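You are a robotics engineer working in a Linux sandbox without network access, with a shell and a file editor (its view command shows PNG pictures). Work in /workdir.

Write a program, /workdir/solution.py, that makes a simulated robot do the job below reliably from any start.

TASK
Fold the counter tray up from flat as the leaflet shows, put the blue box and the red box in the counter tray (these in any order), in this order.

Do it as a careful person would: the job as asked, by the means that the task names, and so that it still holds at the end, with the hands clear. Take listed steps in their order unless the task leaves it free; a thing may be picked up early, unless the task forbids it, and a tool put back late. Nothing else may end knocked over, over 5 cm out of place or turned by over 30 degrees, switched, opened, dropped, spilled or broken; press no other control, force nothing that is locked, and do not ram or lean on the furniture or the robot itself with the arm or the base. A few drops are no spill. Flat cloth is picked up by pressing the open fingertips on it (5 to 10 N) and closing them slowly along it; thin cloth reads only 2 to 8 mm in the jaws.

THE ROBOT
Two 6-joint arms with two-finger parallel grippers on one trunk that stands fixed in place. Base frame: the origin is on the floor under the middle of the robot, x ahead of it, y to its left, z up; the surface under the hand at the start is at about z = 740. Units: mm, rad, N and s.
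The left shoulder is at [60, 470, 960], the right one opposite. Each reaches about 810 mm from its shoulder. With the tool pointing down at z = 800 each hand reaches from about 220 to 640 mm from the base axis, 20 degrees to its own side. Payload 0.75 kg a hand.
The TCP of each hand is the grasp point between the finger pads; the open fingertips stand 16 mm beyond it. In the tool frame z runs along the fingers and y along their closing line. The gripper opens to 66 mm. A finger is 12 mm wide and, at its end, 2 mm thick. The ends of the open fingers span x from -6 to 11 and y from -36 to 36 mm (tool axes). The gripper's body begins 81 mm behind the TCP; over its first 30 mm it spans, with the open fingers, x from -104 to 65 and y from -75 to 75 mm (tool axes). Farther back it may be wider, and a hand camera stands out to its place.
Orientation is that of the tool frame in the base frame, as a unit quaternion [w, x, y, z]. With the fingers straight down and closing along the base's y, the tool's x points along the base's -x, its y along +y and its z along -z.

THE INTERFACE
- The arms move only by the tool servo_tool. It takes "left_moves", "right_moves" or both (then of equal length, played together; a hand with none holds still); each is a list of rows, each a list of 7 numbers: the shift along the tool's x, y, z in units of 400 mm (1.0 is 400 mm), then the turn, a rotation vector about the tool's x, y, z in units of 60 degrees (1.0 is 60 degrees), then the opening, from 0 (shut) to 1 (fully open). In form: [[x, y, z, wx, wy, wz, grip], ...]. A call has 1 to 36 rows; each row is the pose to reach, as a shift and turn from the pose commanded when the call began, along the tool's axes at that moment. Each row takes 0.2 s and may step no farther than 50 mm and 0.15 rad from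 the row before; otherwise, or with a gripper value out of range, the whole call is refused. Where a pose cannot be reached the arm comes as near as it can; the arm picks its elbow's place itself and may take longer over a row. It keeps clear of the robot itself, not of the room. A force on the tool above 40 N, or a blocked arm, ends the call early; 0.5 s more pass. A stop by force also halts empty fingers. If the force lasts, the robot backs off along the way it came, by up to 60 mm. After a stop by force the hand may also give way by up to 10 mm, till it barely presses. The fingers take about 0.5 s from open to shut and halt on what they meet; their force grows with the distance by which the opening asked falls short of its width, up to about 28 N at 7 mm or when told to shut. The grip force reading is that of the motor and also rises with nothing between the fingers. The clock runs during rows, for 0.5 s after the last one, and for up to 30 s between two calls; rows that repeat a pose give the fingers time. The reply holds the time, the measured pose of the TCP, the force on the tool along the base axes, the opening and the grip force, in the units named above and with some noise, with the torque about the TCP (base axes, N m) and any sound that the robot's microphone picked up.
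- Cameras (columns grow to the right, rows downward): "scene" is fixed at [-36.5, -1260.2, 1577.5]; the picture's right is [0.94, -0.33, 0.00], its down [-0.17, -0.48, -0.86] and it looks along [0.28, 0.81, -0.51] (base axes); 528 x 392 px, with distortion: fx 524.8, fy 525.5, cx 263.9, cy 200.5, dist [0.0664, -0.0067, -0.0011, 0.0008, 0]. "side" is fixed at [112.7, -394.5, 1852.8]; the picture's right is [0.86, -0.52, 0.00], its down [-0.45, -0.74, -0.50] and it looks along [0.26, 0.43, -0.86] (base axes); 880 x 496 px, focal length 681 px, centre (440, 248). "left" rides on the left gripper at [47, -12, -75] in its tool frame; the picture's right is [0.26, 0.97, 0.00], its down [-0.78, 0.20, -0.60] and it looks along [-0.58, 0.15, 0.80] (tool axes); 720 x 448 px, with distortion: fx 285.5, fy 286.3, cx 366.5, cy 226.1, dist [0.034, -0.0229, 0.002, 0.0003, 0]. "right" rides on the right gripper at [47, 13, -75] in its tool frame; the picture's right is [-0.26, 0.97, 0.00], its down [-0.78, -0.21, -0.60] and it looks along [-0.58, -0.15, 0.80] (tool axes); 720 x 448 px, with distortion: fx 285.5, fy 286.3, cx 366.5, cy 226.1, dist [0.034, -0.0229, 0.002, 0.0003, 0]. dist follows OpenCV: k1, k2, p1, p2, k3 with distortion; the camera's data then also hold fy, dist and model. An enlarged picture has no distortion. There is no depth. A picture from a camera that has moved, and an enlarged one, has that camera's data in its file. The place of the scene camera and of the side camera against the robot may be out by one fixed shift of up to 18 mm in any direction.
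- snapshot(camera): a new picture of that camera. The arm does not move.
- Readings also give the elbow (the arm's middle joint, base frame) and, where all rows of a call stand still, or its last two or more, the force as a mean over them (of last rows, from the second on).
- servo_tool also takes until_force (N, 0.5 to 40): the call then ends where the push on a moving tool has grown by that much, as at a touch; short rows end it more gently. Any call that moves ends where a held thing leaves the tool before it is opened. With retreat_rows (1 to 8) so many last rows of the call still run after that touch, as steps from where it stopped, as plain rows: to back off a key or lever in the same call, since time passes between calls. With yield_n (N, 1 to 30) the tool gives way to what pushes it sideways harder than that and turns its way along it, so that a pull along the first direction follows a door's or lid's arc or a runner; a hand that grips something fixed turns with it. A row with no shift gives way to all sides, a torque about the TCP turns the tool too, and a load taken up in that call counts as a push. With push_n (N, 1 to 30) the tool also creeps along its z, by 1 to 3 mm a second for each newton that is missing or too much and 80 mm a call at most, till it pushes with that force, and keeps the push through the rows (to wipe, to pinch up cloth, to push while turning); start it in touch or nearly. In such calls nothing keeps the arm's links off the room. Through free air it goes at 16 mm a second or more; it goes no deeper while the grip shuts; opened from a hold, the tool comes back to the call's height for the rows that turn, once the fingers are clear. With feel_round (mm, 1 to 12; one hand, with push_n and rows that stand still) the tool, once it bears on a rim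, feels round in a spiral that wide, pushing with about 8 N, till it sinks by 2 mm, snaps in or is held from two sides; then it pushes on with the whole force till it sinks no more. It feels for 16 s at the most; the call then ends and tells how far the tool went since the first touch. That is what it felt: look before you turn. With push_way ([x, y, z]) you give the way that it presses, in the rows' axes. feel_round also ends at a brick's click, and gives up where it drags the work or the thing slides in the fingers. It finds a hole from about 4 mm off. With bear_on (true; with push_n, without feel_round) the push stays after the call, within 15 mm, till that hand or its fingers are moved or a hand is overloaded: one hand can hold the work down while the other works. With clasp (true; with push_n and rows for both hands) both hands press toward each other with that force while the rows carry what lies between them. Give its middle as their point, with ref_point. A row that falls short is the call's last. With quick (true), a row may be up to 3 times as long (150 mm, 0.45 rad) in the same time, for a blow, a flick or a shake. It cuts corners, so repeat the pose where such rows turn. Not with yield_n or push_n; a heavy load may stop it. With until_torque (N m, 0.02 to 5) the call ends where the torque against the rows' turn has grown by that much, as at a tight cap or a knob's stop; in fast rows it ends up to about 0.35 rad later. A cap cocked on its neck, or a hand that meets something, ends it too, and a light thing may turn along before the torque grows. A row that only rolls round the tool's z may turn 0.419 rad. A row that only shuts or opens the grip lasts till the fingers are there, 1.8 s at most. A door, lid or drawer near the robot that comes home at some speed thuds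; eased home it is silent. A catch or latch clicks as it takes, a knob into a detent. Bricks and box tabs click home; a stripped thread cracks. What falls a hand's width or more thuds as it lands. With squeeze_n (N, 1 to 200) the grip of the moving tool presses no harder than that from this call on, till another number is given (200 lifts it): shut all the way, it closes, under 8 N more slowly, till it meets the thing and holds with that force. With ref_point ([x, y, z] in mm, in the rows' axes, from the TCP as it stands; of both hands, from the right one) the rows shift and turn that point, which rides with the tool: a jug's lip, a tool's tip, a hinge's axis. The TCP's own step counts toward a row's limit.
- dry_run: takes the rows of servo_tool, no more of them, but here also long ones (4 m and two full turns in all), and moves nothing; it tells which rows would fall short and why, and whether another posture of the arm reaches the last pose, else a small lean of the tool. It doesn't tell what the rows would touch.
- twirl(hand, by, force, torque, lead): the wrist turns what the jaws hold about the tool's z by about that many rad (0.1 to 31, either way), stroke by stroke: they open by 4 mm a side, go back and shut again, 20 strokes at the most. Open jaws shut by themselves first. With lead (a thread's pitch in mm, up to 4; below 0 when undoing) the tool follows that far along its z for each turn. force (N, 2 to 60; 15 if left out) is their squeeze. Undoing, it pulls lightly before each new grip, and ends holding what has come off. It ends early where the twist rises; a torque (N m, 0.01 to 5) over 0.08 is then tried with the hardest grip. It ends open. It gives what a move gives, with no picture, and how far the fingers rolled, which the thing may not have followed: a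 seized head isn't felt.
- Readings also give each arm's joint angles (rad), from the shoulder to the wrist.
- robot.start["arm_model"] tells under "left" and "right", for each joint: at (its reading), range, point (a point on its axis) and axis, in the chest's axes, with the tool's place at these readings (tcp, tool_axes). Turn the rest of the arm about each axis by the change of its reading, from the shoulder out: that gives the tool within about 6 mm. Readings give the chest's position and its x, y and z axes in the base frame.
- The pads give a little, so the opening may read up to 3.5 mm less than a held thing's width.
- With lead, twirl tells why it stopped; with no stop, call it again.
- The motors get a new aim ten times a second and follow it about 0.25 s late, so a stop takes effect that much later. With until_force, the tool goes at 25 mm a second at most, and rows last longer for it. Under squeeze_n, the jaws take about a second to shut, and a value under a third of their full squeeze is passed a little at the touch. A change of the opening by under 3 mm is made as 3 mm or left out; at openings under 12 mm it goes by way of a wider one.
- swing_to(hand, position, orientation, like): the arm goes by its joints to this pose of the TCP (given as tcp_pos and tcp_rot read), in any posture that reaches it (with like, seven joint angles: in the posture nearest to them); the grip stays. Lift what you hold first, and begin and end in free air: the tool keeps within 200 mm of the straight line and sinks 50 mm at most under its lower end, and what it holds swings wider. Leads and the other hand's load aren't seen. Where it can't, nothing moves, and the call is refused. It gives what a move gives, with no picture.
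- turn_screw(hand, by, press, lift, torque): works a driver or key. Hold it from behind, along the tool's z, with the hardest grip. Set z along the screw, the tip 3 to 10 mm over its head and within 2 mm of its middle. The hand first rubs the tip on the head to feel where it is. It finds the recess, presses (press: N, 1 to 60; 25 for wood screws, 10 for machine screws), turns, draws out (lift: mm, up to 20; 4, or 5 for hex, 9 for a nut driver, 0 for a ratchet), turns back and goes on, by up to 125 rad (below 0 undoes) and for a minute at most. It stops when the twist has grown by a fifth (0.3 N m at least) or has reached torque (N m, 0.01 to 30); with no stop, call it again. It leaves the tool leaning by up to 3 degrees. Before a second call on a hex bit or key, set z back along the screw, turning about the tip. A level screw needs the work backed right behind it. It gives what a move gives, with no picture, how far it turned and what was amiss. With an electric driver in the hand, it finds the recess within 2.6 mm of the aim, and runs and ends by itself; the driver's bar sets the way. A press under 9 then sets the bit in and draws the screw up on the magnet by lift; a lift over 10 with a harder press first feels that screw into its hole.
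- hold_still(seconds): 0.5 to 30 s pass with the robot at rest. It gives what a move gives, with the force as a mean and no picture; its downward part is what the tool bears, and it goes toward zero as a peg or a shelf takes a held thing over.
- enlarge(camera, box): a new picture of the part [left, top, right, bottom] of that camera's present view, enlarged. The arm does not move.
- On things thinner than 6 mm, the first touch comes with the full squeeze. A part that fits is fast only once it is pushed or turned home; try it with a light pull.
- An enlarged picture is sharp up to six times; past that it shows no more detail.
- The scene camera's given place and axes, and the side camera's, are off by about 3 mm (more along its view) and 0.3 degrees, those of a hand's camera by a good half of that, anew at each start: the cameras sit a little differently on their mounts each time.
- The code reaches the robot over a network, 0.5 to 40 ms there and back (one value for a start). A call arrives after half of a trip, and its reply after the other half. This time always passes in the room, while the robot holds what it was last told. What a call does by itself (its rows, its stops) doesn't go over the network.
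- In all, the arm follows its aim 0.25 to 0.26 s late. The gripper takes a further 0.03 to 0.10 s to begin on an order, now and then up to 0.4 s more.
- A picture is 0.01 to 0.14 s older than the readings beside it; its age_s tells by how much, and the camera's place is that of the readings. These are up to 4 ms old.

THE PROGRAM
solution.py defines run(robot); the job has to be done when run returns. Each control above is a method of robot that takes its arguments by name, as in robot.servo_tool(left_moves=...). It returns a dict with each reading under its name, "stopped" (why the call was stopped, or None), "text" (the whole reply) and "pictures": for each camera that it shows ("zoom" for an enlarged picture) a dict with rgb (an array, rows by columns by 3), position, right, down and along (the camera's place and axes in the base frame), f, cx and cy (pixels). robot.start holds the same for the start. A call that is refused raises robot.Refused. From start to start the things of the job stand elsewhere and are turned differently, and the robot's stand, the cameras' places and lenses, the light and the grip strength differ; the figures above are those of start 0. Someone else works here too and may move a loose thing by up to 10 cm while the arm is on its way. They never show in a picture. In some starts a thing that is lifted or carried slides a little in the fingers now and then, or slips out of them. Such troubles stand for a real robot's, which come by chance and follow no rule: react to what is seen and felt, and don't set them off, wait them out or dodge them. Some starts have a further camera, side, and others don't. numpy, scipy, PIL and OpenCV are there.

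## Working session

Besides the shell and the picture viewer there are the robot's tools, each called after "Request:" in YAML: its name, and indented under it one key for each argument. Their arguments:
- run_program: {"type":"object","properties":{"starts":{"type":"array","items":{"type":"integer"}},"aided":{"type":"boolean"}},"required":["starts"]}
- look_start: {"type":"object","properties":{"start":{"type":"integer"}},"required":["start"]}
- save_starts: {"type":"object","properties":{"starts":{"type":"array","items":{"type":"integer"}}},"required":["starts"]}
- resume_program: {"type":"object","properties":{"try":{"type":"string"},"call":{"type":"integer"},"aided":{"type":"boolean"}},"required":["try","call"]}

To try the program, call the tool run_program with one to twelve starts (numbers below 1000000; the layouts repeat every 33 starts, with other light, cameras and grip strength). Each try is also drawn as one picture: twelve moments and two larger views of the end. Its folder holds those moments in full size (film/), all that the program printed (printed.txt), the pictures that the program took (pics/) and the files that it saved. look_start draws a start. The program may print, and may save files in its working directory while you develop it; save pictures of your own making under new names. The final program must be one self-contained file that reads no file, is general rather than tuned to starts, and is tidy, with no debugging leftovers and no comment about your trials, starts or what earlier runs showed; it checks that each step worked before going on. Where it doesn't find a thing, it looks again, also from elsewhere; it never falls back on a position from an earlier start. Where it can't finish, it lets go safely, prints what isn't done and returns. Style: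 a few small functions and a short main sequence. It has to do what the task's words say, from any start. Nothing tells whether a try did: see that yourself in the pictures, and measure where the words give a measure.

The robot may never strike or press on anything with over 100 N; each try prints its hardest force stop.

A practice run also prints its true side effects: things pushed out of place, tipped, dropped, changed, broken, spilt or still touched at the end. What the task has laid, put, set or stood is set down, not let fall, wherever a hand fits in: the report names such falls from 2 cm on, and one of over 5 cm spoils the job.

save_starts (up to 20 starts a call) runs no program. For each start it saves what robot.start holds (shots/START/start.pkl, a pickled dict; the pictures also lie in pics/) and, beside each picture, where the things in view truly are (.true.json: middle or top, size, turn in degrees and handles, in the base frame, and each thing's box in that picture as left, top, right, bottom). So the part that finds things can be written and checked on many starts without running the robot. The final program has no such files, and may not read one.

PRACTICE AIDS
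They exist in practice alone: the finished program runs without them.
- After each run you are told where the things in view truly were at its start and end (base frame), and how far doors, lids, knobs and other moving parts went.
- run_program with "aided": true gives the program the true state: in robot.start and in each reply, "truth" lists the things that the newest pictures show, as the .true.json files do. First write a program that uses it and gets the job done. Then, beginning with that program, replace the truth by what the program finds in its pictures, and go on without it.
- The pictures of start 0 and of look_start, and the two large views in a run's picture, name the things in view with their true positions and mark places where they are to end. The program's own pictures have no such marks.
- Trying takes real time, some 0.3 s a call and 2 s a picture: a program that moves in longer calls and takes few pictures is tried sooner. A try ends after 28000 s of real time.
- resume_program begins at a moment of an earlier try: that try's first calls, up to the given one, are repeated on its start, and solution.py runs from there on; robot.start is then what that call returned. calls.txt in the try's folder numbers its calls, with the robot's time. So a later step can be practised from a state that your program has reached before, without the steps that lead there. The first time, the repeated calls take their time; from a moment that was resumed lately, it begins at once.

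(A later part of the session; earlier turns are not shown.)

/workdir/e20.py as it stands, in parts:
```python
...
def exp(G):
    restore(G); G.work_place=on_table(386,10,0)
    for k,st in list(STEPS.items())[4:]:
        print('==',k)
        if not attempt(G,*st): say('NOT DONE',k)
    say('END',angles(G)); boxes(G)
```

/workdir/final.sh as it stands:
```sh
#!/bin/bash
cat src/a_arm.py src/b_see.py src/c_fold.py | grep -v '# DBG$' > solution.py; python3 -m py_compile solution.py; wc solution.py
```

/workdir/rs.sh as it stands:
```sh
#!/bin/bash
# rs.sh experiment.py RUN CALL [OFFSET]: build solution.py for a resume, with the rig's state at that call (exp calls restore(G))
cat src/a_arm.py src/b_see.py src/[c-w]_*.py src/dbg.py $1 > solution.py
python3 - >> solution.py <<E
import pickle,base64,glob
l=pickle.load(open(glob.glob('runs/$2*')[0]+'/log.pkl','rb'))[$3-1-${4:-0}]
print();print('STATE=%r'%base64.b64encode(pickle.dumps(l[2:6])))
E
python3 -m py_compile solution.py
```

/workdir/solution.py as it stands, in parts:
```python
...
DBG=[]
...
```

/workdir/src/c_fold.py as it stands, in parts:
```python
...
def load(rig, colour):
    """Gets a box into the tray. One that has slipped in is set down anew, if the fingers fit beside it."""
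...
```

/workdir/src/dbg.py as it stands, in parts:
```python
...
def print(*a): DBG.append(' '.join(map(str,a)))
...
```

Request:
resume_program:
  try: "055_start26"
  call: 276
  aided: true

```text
start 26: the program ran to its end; ended at 748 s after 153 calls; force stops 0; side effects: boxed blue was dropped, not set down; blue box was let fall 7 cm into its place; picture: runs/064_start26/film.png
truly, at the start (base frame, mm): counter tray middle [444.0, 53.0, 741.0], turned 64.0 degrees; blue box middle [419.0, 303.0, 761.0], turned -178.0 degrees; counter tray inside top [440.0, 54.0, 743.0], turned 64.0 degrees; red box middle [320.0, -213.0, 761.0], turned -172.0 degrees; counter tray left inner wall middle [364.0, -113.0, 741.0], turned to 0.0 degrees (shut 90.0, open 0.0); counter tray left wall top middle [378.0, -85.0, 741.0], turned to 0.0 degrees (shut 90.0, open 0.0); counter tray left outer wall middle [392.0, -55.0, 741.0], turned to 0.0 degrees (shut 90.0, open 0.0); counter tray right back ear middle [412.0, 197.0, 741.0], turned to 0.0 degrees (shut 90.0, open 0.0); counter tray left back ear middle [311.0, -12.0, 741.0], turned to 0.0 degrees (shut 90.0, open 0.0); counter tray back wall middle [360.0, 93.0, 741.0], turned to 0.0 degrees (shut 90.0, open 0.0); counter tray left front ear middle [476.0, -92.0, 741.0], turned to 0.0 degrees (shut 90.0, open 0.0); counter tray right outer wall middle [496.0, 161.0, 741.0], turned to 0.0 degrees (shut 90.0, open 0.0); counter tray right wall top middle [510.0, 190.0, 741.0], turned to 0.0 degrees (shut 90.0, open 0.0); counter tray right inner wall middle [524.0, 219.0, 741.0], turned to 0.0 degrees (shut 90.0, open 0.0); counter tray front wall middle [528.0, 12.0, 741.0], turned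 to 0.0 degrees (shut 90.0, open 0.0); counter tray right front ear middle [577.0, 117.0, 741.0], turned to 0.0 degrees (shut 90.0, open 0.0)
truly, at the end (base frame, mm): counter tray middle [389.0, 16.0, 741.0], turned 93.0 degrees; blue box middle [387.0, 50.0, 764.0], turned -179.0 degrees; counter tray inside top [385.0, 16.0, 743.0], turned 93.0 degrees; red box middle [391.0, -20.0, 764.0], turned -177.0 degrees; counter tray left wall top middle [394.0, -72.0, 799.0], turned to 91.3 degrees (shut 90.0, open 0.0); counter tray right wall top middle [385.0, 104.0, 799.0], turned to 91.0 degrees (shut 90.0, open 0.0); counter tray left outer wall middle [394.0, -75.0, 771.0], turned to 89.5 degrees (shut 90.0, open 0.0); counter tray right outer wall middle [384.0, 107.0, 771.0], turned to 89.5 degrees (shut 90.0, open 0.0); counter tray left inner wall middle [394.0, -68.0, 771.0], turned to 88.0 degrees (shut 90.0, open 0.0); counter tray left back ear middle [359.0, -73.0, 769.0], turned to 89.6 degrees (shut 90.0, open 0.0); counter tray right inner wall middle [385.0, 100.0, 771.0], turned to 88.3 degrees (shut 90.0, open 0.0); counter tray right front ear middle [420.0, 105.0, 769.0], turned to 89.6 degrees (shut 90.0, open 0.0); counter tray left front ear middle [429.0, -69.0, 769.0], turned to 89.6 degrees (shut 90.0, open 0.0); counter tray right back ear middle [349.0, 102.0, 769.0], turned to 89.6 degrees (shut 90.0, open 0.0); counter tray back wall middle [326.0, 13.0, 771.0], turned to 90.2 degrees (shut 90.0, open 0.0); counter tray front wall middle [453.0, 20.0, 771.0], turned to 90.6 degrees (shut 90.0, open 0.0)
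truly, parts that move: counter tray left inner wall turns from 90 (shut) to 0 (open) degrees: 0 at the start, 0 to 88.1 on the way, 88 at the end; counter tray left wall top turns from 90 (shut) to 0 (open) degrees: 0 at the start, 0 to 91.8 on the way, 91.3 at the end; counter tray left outer wall turns from 90 (shut) to 0 (open) degrees: 0 at the start, 0 to 90.4 on the way, 89.5 at the end; counter tray right back ear turns from 90 (shut) to 0 (open) degrees: 0 at the start, 0 to 89.6 on the way, 89.6 at the end; counter tray left back ear turns from 90 (shut) to 0 (open) degrees: 0 at the start, 0 to 89.6 on the way, 89.6 at the end; counter tray back wall turns from 90 (shut) to 0 (open) degrees: 0 at the start, 0 to 90.2 on the way, 90.2 at the end; counter tray left front ear turns from 90 (shut) to 0 (open) degrees: 0 at the start, 0 to 89.6 on the way, 89.6 at the end; counter tray right outer wall turns from 90 (shut) to 0 (open) degrees: 0 at the start, 0 to 89.5 on the way, 89.5 at the end
!! #11 load the blue box has slipped out of the fingers | N90 F91 L[90,90|90,91,88] R[90,90|90,91,88] @2,-3,1 0 t0
    blue 149,310,21 yaw 169.0 tilt 0 | est 149,315,21 -16 [90. 52. 42.] {'z': 0}
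    red 156,-236,21 yaw -152.0 tilt 0 | est 154,-232,21 28 [90. 52. 42.] {'z': 0}
!! #32 load the blue box has slipped out of the fingers | N90 F91 L[90,90|90,91,88] R[90,90|90,91,88] @2,-5,1 -1 t0
    blue 1,31,24 yaw 179.0 tilt 0 | est 148,309,21 -11 [90. 52. 42.] {'z': 0}
    red 156,-237,21 yaw -152.0 tilt 0 | est 155,-233,21 28 [90. 52. 42.] {'z': 0}
!! #102 load the red box has slipped out of the fingers | N90 F91 L[90,90|90,91,88] R[90,90|90,92,88] @8,3,1 3 t0
    blue 6,37,24 yaw -179.0 tilt 0 | est 1,36,24 -1 [90. 52. 42.] {'z': 3}
    red 61,-55,81 yaw -163.0 tilt 2 | est 157,-231,21 28 [90. 52. 42.] {'z': 0}
END N90 F91 L[90,90|90,91,88] R[90,90|90,91,88] @2,-4,1 3 t0
    blue 2,30,24 yaw -179.0 tilt 0 | est -1,32,24 1 [90. 52. 42.] {'z': 3}
    red 1,-40,24 yaw -177.0 tilt 0 | est 0,-36,24 2 [90. 52. 42.] {'z': 3}
```

```bash
cd /workdir && cut -c1-130 runs/064_start26/dbg.txt | sed -n 7,52p;  python3 - <<'E'
import pickle,numpy as np
l=pickle.load(open('runs/064_start26/log.pkl','rb'))
for i in list(range(9,13))+list(range(58,80)):
    r=l[i-1][1]
    if 'time' in r: print(i,r['time'],np.int32(r['left_tcp_pos']),r['left_gripper_width'],[np.int32(t['centre']) for t in r.get('truth',[]) if t['name']=='blue box'])
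E
```

```text
grip 14.2 l 142,291,25 / 155,340,24 w51.2 err 0,1,0 F 0,0,7 N90 F91 L[90,90|90,91,88] R[90,90|90,91,88] @2,-3,1 0 t0
   >> stopped in row 6 (left hand): the held thing left the tool; the commanded pose is now the measured one
!! #11 load the blue box has slipped out of the fingers | N90 F91 L[90,90|90,91,88] R[90,90|90,91,88] @2,-3,1 0 t0
#14 m0.004  -2.2 3.3 -0.4 to--39 in--28
box m0.010
#16 blue  blue -2,1,0
box m0.005
#18 blue  blue -1,1,0
box m0.018
#20 blue  blue -1,1,0
grip 13.9 l 144,287,24 / 153,337,24 w51.2 err 1,1,-1 F 0,0,6 N90 F91 L[90,90|90,91,88] R[90,90|90,91,88] @2,-3,1 0 t0
carried l 142,284,111 / 152,335,111 w51.2 err -1,-1,0 F 5,-1,-1 N90 F91 L[90,90|90,91,88] R[90,90|90,91,88] @2,-3,1 0 t0
#28 m0.001  -2.1 4.5 -0.4 to--39 in--28
carried l 0,8,111 / 0,59,111 w51.2 err 0,0,0 F -6,8,-2 N90 F91 L[90,90|90,91,88] R[90,90|90,91,88] @2,-5,1 0 t0
!! #32 load the blue box has slipped out of the fingers | N90 F91 L[90,90|90,91,88] R[90,90|90,91,88] @2,-5,1 -1 t0
#36 m0.005  -1.7 4.2 -0.0 to--39 in--28
box m542.000
find blue [7165, 7172, 7180, 7613, 7605, 7604, -803, -1243, -799, 7656, 7655, 7660, 2060, 2209, 2212] 0.02
#48 blue  blue -1,0,0
box m0.498
find blue [10164, 10160, 10163, 10606, 10593, 10612, 737, 1452, 1457, 8669, 8680, 8661, 5644, 4456, 5638] 0.0
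#60 blue  blue 0,1,0
box m0.005
#62 blue  blue 0,1,0
box m0.002
#64 blue  blue -1,1,0
grip 13.8 l -1,7,26 / 0,58,26 w51.2 err 0,0,-2 F -3,5,3 N90 F91 L[90,90|90,91,88] R[90,90|90,91,88] @2,-5,1 -1 t0
carried l -2,7,110 / -1,58,110 w51.2 err -1,0,-1 F 1,-1,-8 N90 F91 L[90,90|90,91,88] R[90,90|90,91,88] @1,-3,1 -1 t0
#71 m0.002  -1.7 4.5 0.1 wa++2 ou++9 to--39 in--28
carried l 1,8,112 / 1,60,112 w51.2 err 1,1,1 F -1,2,0 N90 F91 L[90,90|90,91,88] R[90,90|90,91,88] @2,-4,1 -1 t0
#75 m0.002  -1.7 4.5 -0.3 ou++12 to--39 in--28
carried l 1,9,110 / 1,60,111 w51.2 err 1,1,0 F -5,6,-1 N90 F91 L[90,90|90,91,88] R[90,90|90,91,88] @2,-4,1 -1 t0
down l 0,9,27 / 0,60,27 w51.2 err 0,1,-1 F 5,-7,8 N90 F91 L[90,90|90,91,88] R[90,90|90,91,88] @2,-4,1 -1 t0
box m0.004
#80 blue  blue -1,1,0
#83 m0.003  -2.4 4.0 -0.1 to--39 in--28
== put in the red box
#86 m0.005  -2.4 4.0 0.4 to--39 in--28
box m0.004
#88 red  red -2,3,-1
box m0.020
#90 red  red -2,3,0
grip 14.4 r 165,-260,24 / 141,-214,24 w51.5 err 1,0,0 F -1,0,7 N90 F91 L[90,90|90,91,88] R[90,90|90,91,88] @2,-4,1 -1 t0
carried r 164,-259,111 / 139,-214,111 w51.5 err -1,0,1 F -1,-1,-3 N90 F91 L[90,90|90,91,88] R[90,90|90,91,88] @2,-4,1 -1 t0
#99 m0.002  -2.2 1.5 0.1 to--39 in--28
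carried r 50,-88,111 / 36,-38,111 w51.5 err 0,0,1 F -3,-6,-3 N90 F91 L[90,90|90,91,88] R[90,90|90,91,88] @2,-1,1 -1 t0
9 581.6 [536 328 784] 65.5 [array([534, 328, 761], dtype=int32)]
10 583.5 [535 329 782] 51.2 [array([534, 327, 761], dtype=int32)]
11 586.4 [538 326 874] 0.0 [array([533, 323, 761], dtype=int32)]
12 589.2 [383 183 961] 66.1 [array([533, 323, 761], dtype=int32)]
61 647.9 [389  49 894] 66.1 [array([383,  47, 764], dtype=int32)]
63 649.2 [388  50 825] 66.1 [array([383,  47, 764], dtype=int32)]
65 650.3 [388  49 814] 66.1 [array([383,  47, 764], dtype=int32)]
66 652.1 [388  49 785] 66.1 [array([383,  47, 764], dtype=int32)]
67 654.0 [388  50 783] 51.2 [array([383,  45, 764], dtype=int32)]
68 655.7 [387  49 864] 51.2 [array([383,  45, 845], dtype=int32)]
69 656.5 [387  49 867] 51.2 [array([383,  45, 848], dtype=int32)]
70 658.9 [387  49 869] 51.2 [array([383,  45, 850], dtype=int32)]
72 660.3 [386  50 868] 51.2 [array([383,  46, 849], dtype=int32)]
73 661.0 [387  51 868] 51.2 [array([384,  47, 849], dtype=int32)]
74 662.0 [388  51 868] 51.2 [array([384,  47, 848], dtype=int32)]
76 663.3 [388  52 867] 51.2 [array([384,  48, 848], dtype=int32)]
77 666.3 [388  53 783] 51.2 [array([383,  48, 764], dtype=int32)]
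78 668.5 [387  53 835] 59.4 [array([383,  49, 764], dtype=int32)]
79 670.1 [387  53 912] 66.1 [array([383,  49, 764], dtype=int32)]
```

```bash
cd /workdir && sed -n 286,288p runs/064_start26/calls.txt; sed 's/restore(G); /restore(G); G.slipped="blue"; [a.reset_command(2) or a.drop_plan() for a in G.arms.values()]; /' e20.py > e21.py; ./rs.sh e21.py 064_start26 287 276
```

```text
286 583.5 s servo_tool
287 586.4 s servo_tool
288 589.2 s servo_tool
```

Request:
resume_program:
  try: "064_start26"
  call: 287
  aided: true

```text
start 26: the program ran to its end; ended at 662 s after 65 calls; force stops 0; side effects: none; picture: runs/065_start26/film.png
truly, at the start (base frame, mm): counter tray middle [444.0, 53.0, 741.0], turned 64.0 degrees; blue box middle [419.0, 303.0, 761.0], turned -178.0 degrees; counter tray inside top [440.0, 54.0, 743.0], turned 64.0 degrees; red box middle [320.0, -213.0, 761.0], turned -172.0 degrees; counter tray left inner wall middle [364.0, -113.0, 741.0], turned to 0.0 degrees (shut 90.0, open 0.0); counter tray left wall top middle [378.0, -85.0, 741.0], turned to 0.0 degrees (shut 90.0, open 0.0); counter tray left outer wall middle [392.0, -55.0, 741.0], turned to 0.0 degrees (shut 90.0, open 0.0); counter tray right back ear middle [412.0, 197.0, 741.0], turned to 0.0 degrees (shut 90.0, open 0.0); counter tray left back ear middle [311.0, -12.0, 741.0], turned to 0.0 degrees (shut 90.0, open 0.0); counter tray back wall middle [360.0, 93.0, 741.0], turned to 0.0 degrees (shut 90.0, open 0.0); counter tray left front ear middle [476.0, -92.0, 741.0], turned to 0.0 degrees (shut 90.0, open 0.0); counter tray right outer wall middle [496.0, 161.0, 741.0], turned to 0.0 degrees (shut 90.0, open 0.0); counter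 tray right wall top middle [510.0, 190.0, 741.0], turned to 0.0 degrees (shut 90.0, open 0.0); counter tray right inner wall middle [524.0, 219.0, 741.0], turned to 0.0 degrees (shut 90.0, open 0.0); counter tray front wall middle [528.0, 12.0, 741.0], turned to 0.0 degrees (shut 90.0, open 0.0); counter tray right front ear middle [577.0, 117.0, 741.0], turned to 0.0 degrees (shut 90.0, open 0.0)
truly, at the end (base frame, mm): counter tray middle [383.0, 10.0, 741.0], turned 90.0 degrees; blue box middle [381.0, 44.0, 764.0], turned 180.0 degrees; counter tray inside top [379.0, 10.0, 743.0], turned 90.0 degrees; red box middle [388.0, -27.0, 764.0], turned 179.0 degrees; counter tray left wall top middle [383.0, -78.0, 799.0], turned to 91.2 degrees (shut 90.0, open 0.0); counter tray right wall top middle [383.0, 97.0, 799.0], turned to 91.0 degrees (shut 90.0, open 0.0); counter tray left outer wall middle [383.0, -82.0, 771.0], turned to 89.5 degrees (shut 90.0, open 0.0); counter tray right outer wall middle [383.0, 101.0, 771.0], turned to 89.5 degrees (shut 90.0, open 0.0); counter tray left inner wall middle [383.0, -74.0, 771.0], turned to 88.1 degrees (shut 90.0, open 0.0); counter tray right inner wall middle [383.0, 93.0, 771.0], turned to 88.3 degrees (shut 90.0, open 0.0); counter tray left back ear middle [348.0, -78.0, 769.0], turned to 89.6 degrees (shut 90.0, open 0.0); counter tray left front ear middle [418.0, -78.0, 769.0], turned to 89.6 degrees (shut 90.0, open 0.0); counter tray right back ear middle [348.0, 97.0, 769.0], turned to 89.6 degrees (shut 90.0, open 0.0); counter tray right front ear middle [418.0, 97.0, 769.0], turned to 89.6 degrees (shut 90.0, open 0.0); counter tray back wall middle [319.0, 10.0, 771.0], turned to 90.2 degrees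 (shut 90.0, open 0.0); counter tray front wall middle [447.0, 10.0, 771.0], turned to 90.7 degrees (shut 90.0, open 0.0)
truly, parts that move: counter tray left inner wall turns from 90 (shut) to 0 (open) degrees: 0 at the start, 0 to 88.1 on the way, 88.1 at the end; counter tray left wall top turns from 90 (shut) to 0 (open) degrees: 0 at the start, 0 to 91.2 on the way, 91.2 at the end; counter tray left outer wall turns from 90 (shut) to 0 (open) degrees: 0 at the start, 0 to 89.5 on the way, 89.5 at the end; counter tray right back ear turns from 90 (shut) to 0 (open) degrees: 0 at the start, 0 to 89.6 on the way, 89.6 at the end; counter tray left back ear turns from 90 (shut) to 0 (open) degrees: 0 at the start, 0 to 89.6 on the way, 89.6 at the end; counter tray back wall turns from 90 (shut) to 0 (open) degrees: 0 at the start, 0 to 90.2 on the way, 90.2 at the end; counter tray left front ear turns from 90 (shut) to 0 (open) degrees: 0 at the start, 0 to 89.6 on the way, 89.6 at the end; counter tray right outer wall turns from 90 (shut) to 0 (open) degrees: 0 at the start, 0 to 89.5 on the way, 89.5 at the end
END N90 F91 L[90,90|90,91,88] R[90,90|90,91,88] @2,-3,1 0 t0
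    blue -1,31,24 yaw 180.0 tilt 0 | est -2,32,24 0 [90. 52. 42.] {'z': 3}
    red 7,-40,24 yaw 179.0 tilt 0 | est 4,-37,24 -1 [90. 52. 42.] {'z': 3}
```

```bash
cd /workdir && ./final.sh && cp solution.py final_v1.py && grep -c "truth\|DBG\|open(" solution.py
```

```text
 1136  6729 52023 solution.py
0
```

Request:
run_program:
  starts: [1001,2017,3039,4062,5110,6157]

```text
start 1001: the program ran to its end; ended at 633 s after 313 calls; force stops 0; side effects: none; picture: runs/066_start1001/film.png
truly, at the start (base frame, mm): counter tray middle [474.0, 38.0, 741.0], turned -122.0 degrees; blue box middle [344.0, 326.0, 761.0], turned 21.0 degrees; counter tray inside top [477.0, 36.0, 743.0], turned -122.0 degrees; red box middle [454.0, -217.0, 761.0], turned 103.0 degrees; counter tray right inner wall middle [376.0, -118.0, 741.0], turned to 0.0 degrees (shut 90.0, open 0.0); counter tray right wall top middle [393.0, -91.0, 741.0], turned to 0.0 degrees (shut 90.0, open 0.0); counter tray right outer wall middle [410.0, -63.0, 741.0], turned to 0.0 degrees (shut 90.0, open 0.0); counter tray right front ear middle [334.0, -11.0, 741.0], turned to 0.0 degrees (shut 90.0, open 0.0); counter tray right back ear middle [490.0, -109.0, 741.0], turned to 0.0 degrees (shut 90.0, open 0.0); counter tray front wall middle [395.0, 88.0, 741.0], turned to 0.0 degrees (shut 90.0, open 0.0); counter tray left front ear middle [458.0, 185.0, 741.0], turned to 0.0 degrees (shut 90.0, open 0.0); counter tray back wall middle [553.0, -11.0, 741.0], turned to 0.0 degrees (shut 90.0, open 0.0); counter tray left outer wall middle [538.0, 140.0, 741.0], turned to 0.0 degrees (shut 90.0, open 0.0); counter tray left wall top middle [555.0, 167.0, 741.0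], turned to 0.0 degrees (shut 90.0, open 0.0); counter tray left inner wall middle [572.0, 194.0, 741.0], turned to 0.0 degrees (shut 90.0, open 0.0); counter tray left back ear middle [613.0, 87.0, 741.0], turned to 0.0 degrees (shut 90.0, open 0.0)
truly, at the end (base frame, mm): counter tray middle [400.0, 13.0, 741.0], turned -88.0 degrees; blue box middle [399.0, 49.0, 764.0], turned 2.0 degrees; counter tray inside top [404.0, 13.0, 743.0], turned -88.0 degrees; red box middle [402.0, -24.0, 764.0], turned 2.0 degrees; counter tray right wall top middle [403.0, -75.0, 799.0], turned to 90.0 degrees (shut 90.0, open 0.0); counter tray left wall top middle [396.0, 101.0, 799.0], turned to 91.0 degrees (shut 90.0, open 0.0); counter tray right outer wall middle [403.0, -78.0, 771.0], turned to 89.5 degrees (shut 90.0, open 0.0); counter tray left outer wall middle [396.0, 104.0, 771.0], turned to 89.5 degrees (shut 90.0, open 0.0); counter tray right inner wall middle [403.0, -71.0, 771.0], turned to 89.3 degrees (shut 90.0, open 0.0); counter tray left inner wall middle [396.0, 97.0, 771.0], turned to 88.3 degrees (shut 90.0, open 0.0); counter tray right front ear middle [368.0, -76.0, 769.0], turned to 89.6 degrees (shut 90.0, open 0.0); counter tray left back ear middle [431.0, 102.0, 769.0], turned to 89.9 degrees (shut 90.0, open 0.0); counter tray right back ear middle [438.0, -73.0, 769.0], turned to 89.6 degrees (shut 90.0, open 0.0); counter tray left front ear middle [361.0, 99.0, 769.0], turned to 89.6 degrees (shut 90.0, open 0.0); counter tray front wall middle [336.0, 10.0, 771.0], turned to 90.5 degrees (shut 90.0, open 0.0); counter tray back wall middle [463.0, 16.0, 771.0], turned to 90.7 degrees (shut 90.0, open 0.0)
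truly, parts that move: counter tray right inner wall turns from 90 (shut) to 0 (open) degrees: 0 at the start, 0 to 109.3 on the way, 89.3 at the end; counter tray right wall top turns from 90 (shut) to 0 (open) degrees: 0 at the start, 0 to 98.9 on the way, 90 at the end; counter tray right outer wall turns from 90 (shut) to 0 (open) degrees: 0 at the start, 0 to 90.4 on the way, 89.5 at the end; counter tray right front ear turns from 90 (shut) to 0 (open) degrees: 0 at the start, -39.7 to 172 on the way, 89.6 at the end; counter tray right back ear turns from 90 (shut) to 0 (open) degrees: 0 at the start, -18.3 to 172 on the way, 89.6 at the end; counter tray front wall turns from 90 (shut) to 0 (open) degrees: 0 at the start, 0 to 149.5 on the way, 90.5 at the end; counter tray left front ear turns from 90 (shut) to 0 (open) degrees: 0 at the start, -39.7 to 172 on the way, 89.6 at the end; counter tray back wall turns from 90 (shut) to 0 (open) degrees: 0 at the start, 0 to 142.8 on the way, 90.7 at the end
The tray is folded and both boxes are in it.

start 2017: the program ran to its end; ended at 577 s after 291 calls; force stops 0; side effects: none; picture: runs/066_start2017/film.png
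truly, at the start (base frame, mm): counter tray middle [444.0, 81.0, 741.0], turned -128.0 degrees; blue box middle [380.0, 409.0, 761.0], turned 35.0 degrees; counter tray inside top [447.0, 79.0, 743.0], turned -128.0 degrees; red box middle [491.0, -256.0, 761.0], turned 62.0 degrees; counter tray right inner wall middle [332.0, -65.0, 741.0], turned to 0.0 degrees (shut 90.0, open 0.0); counter tray right wall top middle [351.0, -39.0, 741.0], turned to 0.0 degrees (shut 90.0, open 0.0); counter tray right outer wall middle [371.0, -14.0, 741.0], turned to 0.0 degrees (shut 90.0, open 0.0); counter tray right front ear middle [301.0, 45.0, 741.0], turned to 0.0 degrees (shut 90.0, open 0.0); counter tray right back ear middle [446.0, -66.0, 741.0], turned to 0.0 degrees (shut 90.0, open 0.0); counter tray left front ear middle [442.0, 229.0, 741.0], turned to 0.0 degrees (shut 90.0, open 0.0); counter tray front wall middle [370.0, 138.0, 741.0], turned to 0.0 degrees (shut 90.0, open 0.0); counter tray left outer wall middle [517.0, 177.0, 741.0], turned to 0.0 degrees (shut 90.0, open 0.0); counter tray left wall top middle [537.0, 202.0, 741.0], turned to 0.0 degrees (shut 90.0, open 0.0); counter tray left inner wall middle [556.0, 227.0, 741.0], turned to 0.0 degrees (shut 90.0, open 0.0); counter tray back wall middle [518.0, 25.0, 741.0], turned to 0.0 degrees (shut 90.0, open 0.0); counter tray left back ear middle [588.0, 117.0, 741.0], turned to 0.0 degrees (shut 90.0, open 0.0)
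truly, at the end (base frame, mm): counter tray middle [392.0, 4.0, 741.0], turned -88.0 degrees; blue box middle [392.0, 39.0, 764.0], turned 3.0 degrees; red box middle [394.0, -32.0, 764.0], turned 3.0 degrees; counter tray left wall top middle [388.0, 92.0, 799.0], turned to 91.1 degrees (shut 90.0, open 0.0); counter tray right wall top middle [395.0, -83.0, 799.0], turned to 90.6 degrees (shut 90.0, open 0.0); counter tray left outer wall middle [388.0, 95.0, 771.0], turned to 89.5 degrees (shut 90.0, open 0.0); counter tray right outer wall middle [395.0, -87.0, 771.0], turned to 89.5 degrees (shut 90.0, open 0.0); counter tray left inner wall middle [388.0, 88.0, 771.0], turned to 88.2 degrees (shut 90.0, open 0.0); counter tray right inner wall middle [395.0, -80.0, 771.0], turned to 88.7 degrees (shut 90.0, open 0.0); counter tray right front ear middle [360.0, -85.0, 769.0], turned to 89.6 degrees (shut 90.0, open 0.0); counter tray left back ear middle [423.0, 93.0, 769.0], turned to 89.6 degrees (shut 90.0, open 0.0); counter tray left front ear middle [353.0, 90.0, 769.0], turned to 89.6 degrees (shut 90.0, open 0.0); counter tray right back ear middle [430.0, -82.0, 769.0], turned to 89.6 degrees (shut 90.0, open 0.0); counter tray front wall middle [328.0, 1.0, 771.0], turned to 90.3 degrees (shut 90.0, open 0.0); counter tray back wall middle [455.0, 7.0, 771.0], turned to 90.7 degrees (shut 90.0, open 0.0); long slit sleeve middle [401.0, -510.0, 786.0], turned -80.0 degrees
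truly, parts that move: counter tray right inner wall turns from 90 (shut) to 0 (open) degrees: 0 at the start, 0 to 109.3 on the way, 88.7 at the end; counter tray right wall top turns from 90 (shut) to 0 (open) degrees: 0 at the start, 0 to 98.5 on the way, 90.6 at the end; counter tray right outer wall turns from 90 (shut) to 0 (open) degrees: 0 at the start, 0 to 90.4 on the way, 89.5 at the end; counter tray right front ear turns from 90 (shut) to 0 (open) degrees: 0 at the start, -32.1 to 172 on the way, 89.6 at the end; counter tray right back ear turns from 90 (shut) to 0 (open) degrees: 0 at the start, -25.2 to 172 on the way, 89.6 at the end; counter tray left front ear turns from 90 (shut) to 0 (open) degrees: 0 at the start, -32.1 to 172 on the way, 89.6 at the end; counter tray front wall turns from 90 (shut) to 0 (open) degrees: 0 at the start, 0 to 147.8 on the way, 90.3 at the end; counter tray left outer wall turns from 90 (shut) to 0 (open) degrees: 0 at the start, 0 to 90.5 on the way, 89.5 at the end
The tray is folded and both boxes are in it.

start 3039: the program ran to its end; ended at 628 s after 309 calls; force stops 0; side effects: none; picture: runs/066_start3039/film.png
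truly, at the start (base frame, mm): counter tray middle [556.0, 286.0, 741.0], turned -96.0 degrees; blue box middle [371.0, 305.0, 761.0], turned -116.0 degrees; counter tray inside top [560.0, 285.0, 743.0], turned -96.0 degrees; red box middle [478.0, 9.0, 761.0], turned -144.0 degrees; long anchor bolt middle [401.0, -570.0, 798.0], turned -90.0 degrees; long anchor bolt middle [457.0, -570.0, 798.0], turned -90.0 degrees; long slit sleeve middle [401.0, -510.0, 786.0], turned -80.0 degrees; long slit sleeve middle [457.0, -510.0, 786.0], turned -115.0 degrees; long anchor bolt middle [513.0, -570.0, 798.0], turned -90.0 degrees; long slit sleeve middle [513.0, -510.0, 786.0], turned -55.0 degrees; drilled bolt holder middle [485.0, -540.0, 757.0], turned -90.0 degrees; long anchor bolt middle [569.0, -570.0, 798.0], turned -90.0 degrees; long slit sleeve middle [569.0, -510.0, 786.0], turned -90.0 degrees; counter tray left front ear middle [476.0, 410.0, 741.0], turned to 0.0 degrees (shut 90.0, open 0.0); counter tray front wall middle [463.0, 295.0, 741.0], turned to 0.0 degrees (shut 90.0, open 0.0); counter tray left outer wall middle [568.0, 405.0, 741.0], turned to 0.0 degrees (shut 90.0, open 0.0)
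truly, at the end (base frame, mm): counter tray middle [385.0, 17.0, 741.0], turned -93.0 degrees; blue box middle [385.0, 50.0, 764.0], turned -2.0 degrees; counter tray inside top [389.0, 16.0, 743.0], turned -93.0 degrees; red box middle [382.0, -18.0, 764.0], turned 177.0 degrees; counter tray left wall top middle [389.0, 104.0, 799.0], turned to 91.1 degrees (shut 90.0, open 0.0); counter tray right wall top middle [381.0, -71.0, 799.0], turned to 90.8 degrees (shut 90.0, open 0.0); counter tray left outer wall middle [389.0, 107.0, 771.0], turned to 89.5 degrees (shut 90.0, open 0.0); counter tray right outer wall middle [380.0, -74.0, 771.0], turned to 89.5 degrees (shut 90.0, open 0.0); counter tray left inner wall middle [389.0, 100.0, 771.0], turned to 88.2 degrees (shut 90.0, open 0.0); counter tray right inner wall middle [381.0, -67.0, 771.0], turned to 88.5 degrees (shut 90.0, open 0.0); counter tray left front ear middle [354.0, 106.0, 769.0], turned to 89.6 degrees (shut 90.0, open 0.0); counter tray right back ear middle [416.0, -73.0, 769.0], turned to 89.6 degrees (shut 90.0, open 0.0); counter tray left back ear middle [424.0, 102.0, 769.0], turned to 89.6 degrees (shut 90.0, open 0.0); counter tray right front ear middle [345.0, -69.0, 769.0], turned to 89.6 degrees (shut 90.0, open 0.0); counter tray back wall middle [449.0, 13.0, 771.0], turned to 90.6 degrees (shut 90.0, open 0.0); counter tray front wall middle [321.0, 20.0, 771.0], turned to 89.6 degrees (shut 90.0, open 0.0)
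truly, parts that move: counter tray left front ear turns from 90 (shut) to 0 (open) degrees: 0 at the start, -39.4 to 172 on the way, 89.6 at the end; counter tray front wall turns from 90 (shut) to 0 (open) degrees: 0 at the start, 0 to 149.4 on the way, 89.6 at the end; counter tray left outer wall turns from 90 (shut) to 0 (open) degrees: 0 at the start, 0 to 90.4 on the way, 89.5 at the end; counter tray right front ear turns from 90 (shut) to 0 (open) degrees: 0 at the start, -39.4 to 172 on the way, 89.6 at the end; counter tray right outer wall turns from 90 (shut) to 0 (open) degrees: 0 at the start, 0 to 90.5 on the way, 89.5 at the end; counter tray right wall top turns from 90 (shut) to 0 (open) degrees: 0 at the start, 0 to 99.6 on the way, 90.8 at the end; counter tray right inner wall turns from 90 (shut) to 0 (open) degrees: 0 at the start, 0 to 109.7 on the way, 88.5 at the end; counter tray left wall top turns from 90 (shut) to 0 (open) degrees: 0 at the start, 0 to 99.1 on the way, 91.1 at the end
The tray is folded and both boxes are in it.

start 4062: the program ran to its end; ended at 608 s after 297 calls; force stops 0; side effects: none; picture: runs/066_start4062/film.png
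truly, at the start (base frame, mm): counter tray middle [556.0, 286.0, 741.0], turned -96.0 degrees; blue box middle [371.0, 305.0, 761.0], turned -116.0 degrees; counter tray inside top [560.0, 285.0, 743.0], turned -96.0 degrees; red box middle [478.0, 9.0, 761.0], turned -144.0 degrees; counter tray front wall middle [463.0, 295.0, 741.0], turned to 0.0 degrees (shut 90.0, open 0.0); counter tray left front ear middle [476.0, 410.0, 741.0], turned to 0.0 degrees (shut 90.0, open 0.0); counter tray right front ear middle [453.0, 179.0, 741.0], turned to 0.0 degrees (shut 90.0, open 0.0); counter tray left outer wall middle [568.0, 405.0, 741.0], turned to 0.0 degrees (shut 90.0, open 0.0); counter tray left wall top middle [571.0, 437.0, 741.0], turned to 0.0 degrees (shut 90.0, open 0.0); counter tray left inner wall middle [574.0, 469.0, 741.0], turned to 0.0 degrees (shut 90.0, open 0.0); counter tray right outer wall middle [544.0, 166.0, 741.0], turned to 0.0 degrees (shut 90.0, open 0.0); counter tray right wall top middle [541.0, 134.0, 741.0], turned to 0.0 degrees (shut 90.0, open 0.0); counter tray back wall middle [649.0, 276.0, 741.0], turned to 0.0 degrees (shut 90.0, open 0.0); counter tray right inner wall middle [537.0, 102.0, 741.0], turned to 0.0 degrees (shut 90.0, open 0.0); counter tray left back ear middle [659.0, 392.0, 741.0], turned to 0.0 degrees (shut 90.0, open 0.0); counter tray right back ear middle [636.0, 161.0, 741.0], turned to 0.0 degrees (shut 90.0, open 0.0)
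truly, at the end (base frame, mm): counter tray middle [391.0, 15.0, 741.0], turned -90.0 degrees; blue box middle [393.0, 54.0, 764.0], turned -1.0 degrees; counter tray inside top [395.0, 15.0, 743.0], turned -90.0 degrees; red box middle [393.0, -20.0, 764.0], turned 180.0 degrees; counter tray right wall top middle [391.0, -73.0, 799.0], turned to 90.1 degrees (shut 90.0, open 0.0); counter tray left wall top middle [391.0, 103.0, 799.0], turned to 90.4 degrees (shut 90.0, open 0.0); counter tray right outer wall middle [391.0, -76.0, 771.0], turned to 89.5 degrees (shut 90.0, open 0.0); counter tray left outer wall middle [391.0, 106.0, 771.0], turned to 89.5 degrees (shut 90.0, open 0.0); counter tray right inner wall middle [391.0, -69.0, 771.0], turned to 89.1 degrees (shut 90.0, open 0.0); counter tray left inner wall middle [391.0, 99.0, 771.0], turned to 88.9 degrees (shut 90.0, open 0.0); counter tray right back ear middle [426.0, -73.0, 769.0], turned to 89.6 degrees (shut 90.0, open 0.0); counter tray right front ear middle [356.0, -72.0, 769.0], turned to 89.6 degrees (shut 90.0, open 0.0); counter tray left back ear middle [426.0, 103.0, 769.0], turned to 89.6 degrees (shut 90.0, open 0.0); counter tray left front ear middle [356.0, 103.0, 769.0], turned to 89.6 degrees (shut 90.0, open 0.0); counter tray back wall middle [455.0, 15.0, 771.0], turned to 90.6 degrees (shut 90.0, open 0.0); counter tray front wall middle [327.0, 15.0, 771.0], turned to 90.5 degrees (shut 90.0, open 0.0)
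truly, parts that move: counter tray front wall turns from 90 (shut) to 0 (open) degrees: 0 at the start, 0 to 144.3 on the way, 90.5 at the end; counter tray left front ear turns from 90 (shut) to 0 (open) degrees: 0 at the start, -22.5 to 172 on the way, 89.6 at the end; counter tray right front ear turns from 90 (shut) to 0 (open) degrees: 0 at the start, -22.5 to 172 on the way, 89.6 at the end; counter tray left outer wall turns from 90 (shut) to 0 (open) degrees: 0 at the start, 0 to 90.4 on the way, 89.5 at the end; counter tray left wall top turns from 90 (shut) to 0 (open) degrees: 0 at the start, 0 to 99.1 on the way, 90.4 at the end; counter tray left inner wall turns from 90 (shut) to 0 (open) degrees: 0 at the start, 0 to 111.4 on the way, 88.9 at the end; counter tray right outer wall turns from 90 (shut) to 0 (open) degrees: 0 at the start, 0 to 90.4 on the way, 89.5 at the end; counter tray right wall top turns from 90 (shut) to 0 (open) degrees: 0 at the start, 0 to 98.4 on the way, 90.1 at the end
The tray is folded and both boxes are in it.

start 5110: the program ran to its end; ended at 615 s after 313 calls; force stops 0; side effects: none; picture: runs/066_start5110/film.png
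truly, at the start (base frame, mm): counter tray middle [339.0, 25.0, 741.0], turned 61.0 degrees; blue box middle [403.0, 298.0, 761.0], turned -6.0 degrees; counter tray inside top [335.0, 27.0, 743.0], turned 61.0 degrees; red box middle [488.0, -201.0, 761.0], turned 51.0 degrees; counter tray left front ear middle [363.0, -121.0, 741.0], turned to 0.0 degrees (shut 90.0, open 0.0); counter tray left outer wall middle [281.0, -80.0, 741.0], turned to 0.0 degrees (shut 90.0, open 0.0); counter tray left wall top middle [266.0, -109.0, 741.0], turned to 0.0 degrees (shut 90.0, open 0.0); counter tray left inner wall middle [250.0, -137.0, 741.0], turned to 0.0 degrees (shut 90.0, open 0.0); counter tray front wall middle [421.0, -20.0, 741.0], turned to 0.0 degrees (shut 90.0, open 0.0); counter tray left back ear middle [203.0, -33.0, 741.0], turned to 0.0 degrees (shut 90.0, open 0.0); counter tray right back ear middle [314.0, 171.0, 741.0], turned to 0.0 degrees (shut 90.0, open 0.0); counter tray back wall middle [257.0, 70.0, 741.0], turned to 0.0 degrees (shut 90.0, open 0.0); counter tray right outer wall middle [397.0, 130.0, 741.0], turned to 0.0 degrees (shut 90.0, open 0.0); counter tray right wall top middle [412.0, 158.0, 741.0], turned to 0.0 degrees (shut 90.0, open 0.0); counter tray right inner wall middle [428.0, 186.0, 741.0], turned to 0.0 degrees (shut 90.0, open 0.0); counter tray right front ear middle [475.0, 82.0, 741.0], turned to 0.0 degrees (shut 90.0, open 0.0)
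truly, at the end (base frame, mm): counter tray middle [376.0, 20.0, 741.0], turned 90.0 degrees; blue box middle [377.0, 53.0, 764.0], turned -1.0 degrees; counter tray inside top [372.0, 20.0, 743.0], turned 90.0 degrees; red box middle [377.0, -13.0, 764.0], turned 0.0 degrees; counter tray left wall top middle [375.0, -68.0, 799.0], turned to 90.9 degrees (shut 90.0, open 0.0); counter tray right wall top middle [376.0, 108.0, 799.0], turned to 90.8 degrees (shut 90.0, open 0.0); counter tray left outer wall middle [375.0, -71.0, 771.0], turned to 89.5 degrees (shut 90.0, open 0.0); counter tray right outer wall middle [376.0, 111.0, 771.0], turned to 89.5 degrees (shut 90.0, open 0.0); counter tray left inner wall middle [375.0, -64.0, 771.0], turned to 88.4 degrees (shut 90.0, open 0.0); counter tray right inner wall middle [376.0, 104.0, 771.0], turned to 88.5 degrees (shut 90.0, open 0.0); counter tray left front ear middle [410.0, -68.0, 769.0], turned to 89.6 degrees (shut 90.0, open 0.0); counter tray left back ear middle [340.0, -67.0, 769.0], turned to 89.6 degrees (shut 90.0, open 0.0); counter tray right back ear middle [341.0, 108.0, 769.0], turned to 89.6 degrees (shut 90.0, open 0.0); counter tray right front ear middle [412.0, 107.0, 769.0], turned to 89.6 degrees (shut 90.0, open 0.0); counter tray front wall middle [439.0, 20.0, 771.0], turned to 90.7 degrees (shut 90.0, open 0.0); counter tray back wall middle [312.0, 20.0, 771.0], turned to 90.2 degrees (shut 90.0, open 0.0)
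truly, parts that move: counter tray left front ear turns from 90 (shut) to 0 (open) degrees: 0 at the start, -27.7 to 172 on the way, 89.6 at the end; counter tray left outer wall turns from 90 (shut) to 0 (open) degrees: 0 at the start, 0 to 90.4 on the way, 89.5 at the end; counter tray left wall top turns from 90 (shut) to 0 (open) degrees: 0 at the start, 0 to 98.5 on the way, 90.9 at the end; counter tray left inner wall turns from 90 (shut) to 0 (open) degrees: 0 at the start, 0 to 105 on the way, 88.4 at the end; counter tray front wall turns from 90 (shut) to 0 (open) degrees: 0 at the start, 0 to 146.2 on the way, 90.7 at the end; counter tray left back ear turns from 90 (shut) to 0 (open) degrees: 0 at the start, -38 to 172 on the way, 89.6 at the end; counter tray right back ear turns from 90 (shut) to 0 (open) degrees: 0 at the start, -38 to 172 on the way, 89.6 at the end; counter tray back wall turns from 90 (shut) to 0 (open) degrees: 0 at the start, 0 to 149.1 on the way, 90.2 at the end
The tray is folded and both boxes are in it.

start 6157: the program ran to its end; ended at 616 s after 305 calls; force stops 0; side effects: none; picture: runs/066_start6157/film.png
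truly, at the start (base frame, mm): counter tray middle [516.0, 163.0, 741.0], turned -114.0 degrees; blue box middle [518.0, 437.0, 761.0], turned -79.0 degrees; counter tray inside top [520.0, 161.0, 743.0], turned -114.0 degrees; red box middle [401.0, -163.0, 761.0], turned 52.0 degrees; counter tray left front ear middle [481.0, 306.0, 741.0], turned to 0.0 degrees (shut 90.0, open 0.0); counter tray front wall middle [431.0, 201.0, 741.0], turned to 0.0 degrees (shut 90.0, open 0.0); counter tray left outer wall middle [566.0, 272.0, 741.0], turned to 0.0 degrees (shut 90.0, open 0.0); counter tray right inner wall middle [440.0, -5.0, 741.0], turned to 0.0 degrees (shut 90.0, open 0.0); counter tray left wall top middle [579.0, 302.0, 741.0], turned to 0.0 degrees (shut 90.0, open 0.0); counter tray right wall top middle [453.0, 24.0, 741.0], turned to 0.0 degrees (shut 90.0, open 0.0); counter tray left inner wall middle [592.0, 331.0, 741.0], turned to 0.0 degrees (shut 90.0, open 0.0); counter tray right front ear middle [385.0, 95.0, 741.0], turned to 0.0 degrees (shut 90.0, open 0.0); counter tray right outer wall middle [467.0, 54.0, 741.0], turned to 0.0 degrees (shut 90.0, open 0.0); counter tray left back ear middle [648.0, 231.0, 741.0], turned to 0.0 degrees (shut 90.0, open 0.0); counter tray right back ear middle [552.0, 19.0, 741.0], turned to 0.0 degrees (shut 90.0, open 0.0); counter tray back wall middle [601.0, 124.0, 741.0], turned to 0.0 degrees (shut 90.0, open 0.0)
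truly, at the end (base frame, mm): counter tray middle [395.0, 14.0, 741.0], turned -89.0 degrees; blue box middle [397.0, 54.0, 764.0], turned 1.0 degrees; red box middle [399.0, -22.0, 764.0], turned 0.0 degrees; counter tray right wall top middle [397.0, -73.0, 799.0], turned to 91.1 degrees (shut 90.0, open 0.0); counter tray left wall top middle [394.0, 102.0, 799.0], turned to 89.5 degrees (shut 90.0, open 0.0); counter tray right outer wall middle [397.0, -77.0, 771.0], turned to 89.5 degrees (shut 90.0, open 0.0); counter tray left outer wall middle [394.0, 105.0, 771.0], turned to 89.5 degrees (shut 90.0, open 0.0); counter tray right inner wall middle [397.0, -70.0, 771.0], turned to 88.2 degrees (shut 90.0, open 0.0); counter tray left inner wall middle [394.0, 98.0, 771.0], turned to 89.8 degrees (shut 90.0, open 0.0); counter tray right front ear middle [362.0, -74.0, 769.0], turned to 89.6 degrees (shut 90.0, open 0.0); counter tray left back ear middle [429.0, 103.0, 769.0], turned to 89.6 degrees (shut 90.0, open 0.0); counter tray right back ear middle [432.0, -73.0, 769.0], turned to 89.6 degrees (shut 90.0, open 0.0); counter tray left front ear middle [359.0, 101.0, 769.0], turned to 89.6 degrees (shut 90.0, open 0.0); counter tray front wall middle [332.0, 13.0, 771.0], turned to 90.4 degrees (shut 90.0, open 0.0); counter tray back wall middle [459.0, 15.0, 771.0], turned to 90.7 degrees (shut 90.0, open 0.0); long slit sleeve middle [401.0, -510.0, 786.0], turned -80.0 degrees
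truly, parts that move: counter tray left front ear turns from 90 (shut) to 0 (open) degrees: 0 at the start, -28.2 to 172 on the way, 89.6 at the end; counter tray front wall turns from 90 (shut) to 0 (open) degrees: 0 at the start, 0 to 146.9 on the way, 90.4 at the end; counter tray left outer wall turns from 90 (shut) to 0 (open) degrees: 0 at the start, 0 to 90.4 on the way, 89.5 at the end; counter tray right inner wall turns from 90 (shut) to 0 (open) degrees: 0 at the start, 0 to 109.4 on the way, 88.2 at the end; counter tray left wall top turns from 90 (shut) to 0 (open) degrees: 0 at the start, 0 to 98.3 on the way, 89.5 at the end; counter tray right wall top turns from 90 (shut) to 0 (open) degrees: 0 at the start, 0 to 98.5 on the way, 91.1 at the end; counter tray left inner wall turns from 90 (shut) to 0 (open) degrees: 0 at the start, 0 to 110.9 on the way, 89.8 at the end; counter tray right front ear turns from 90 (shut) to 0 (open) degrees: 0 at the start, -28.2 to 172 on the way, 89.6 at the end
the red box has slipped out of the fingers
The tray is folded and both boxes are in it.
```

```bash
cd /workdir && cmp solution.py final_v1.py && wc -l solution.py && python3 -c "
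for s in (7003,7031,8016,8073,9124,9184): print(s, s%33)"
```

```text
1136 solution.py
7003 7
7031 2
8016 30
8073 21
9124 16
9184 10
```

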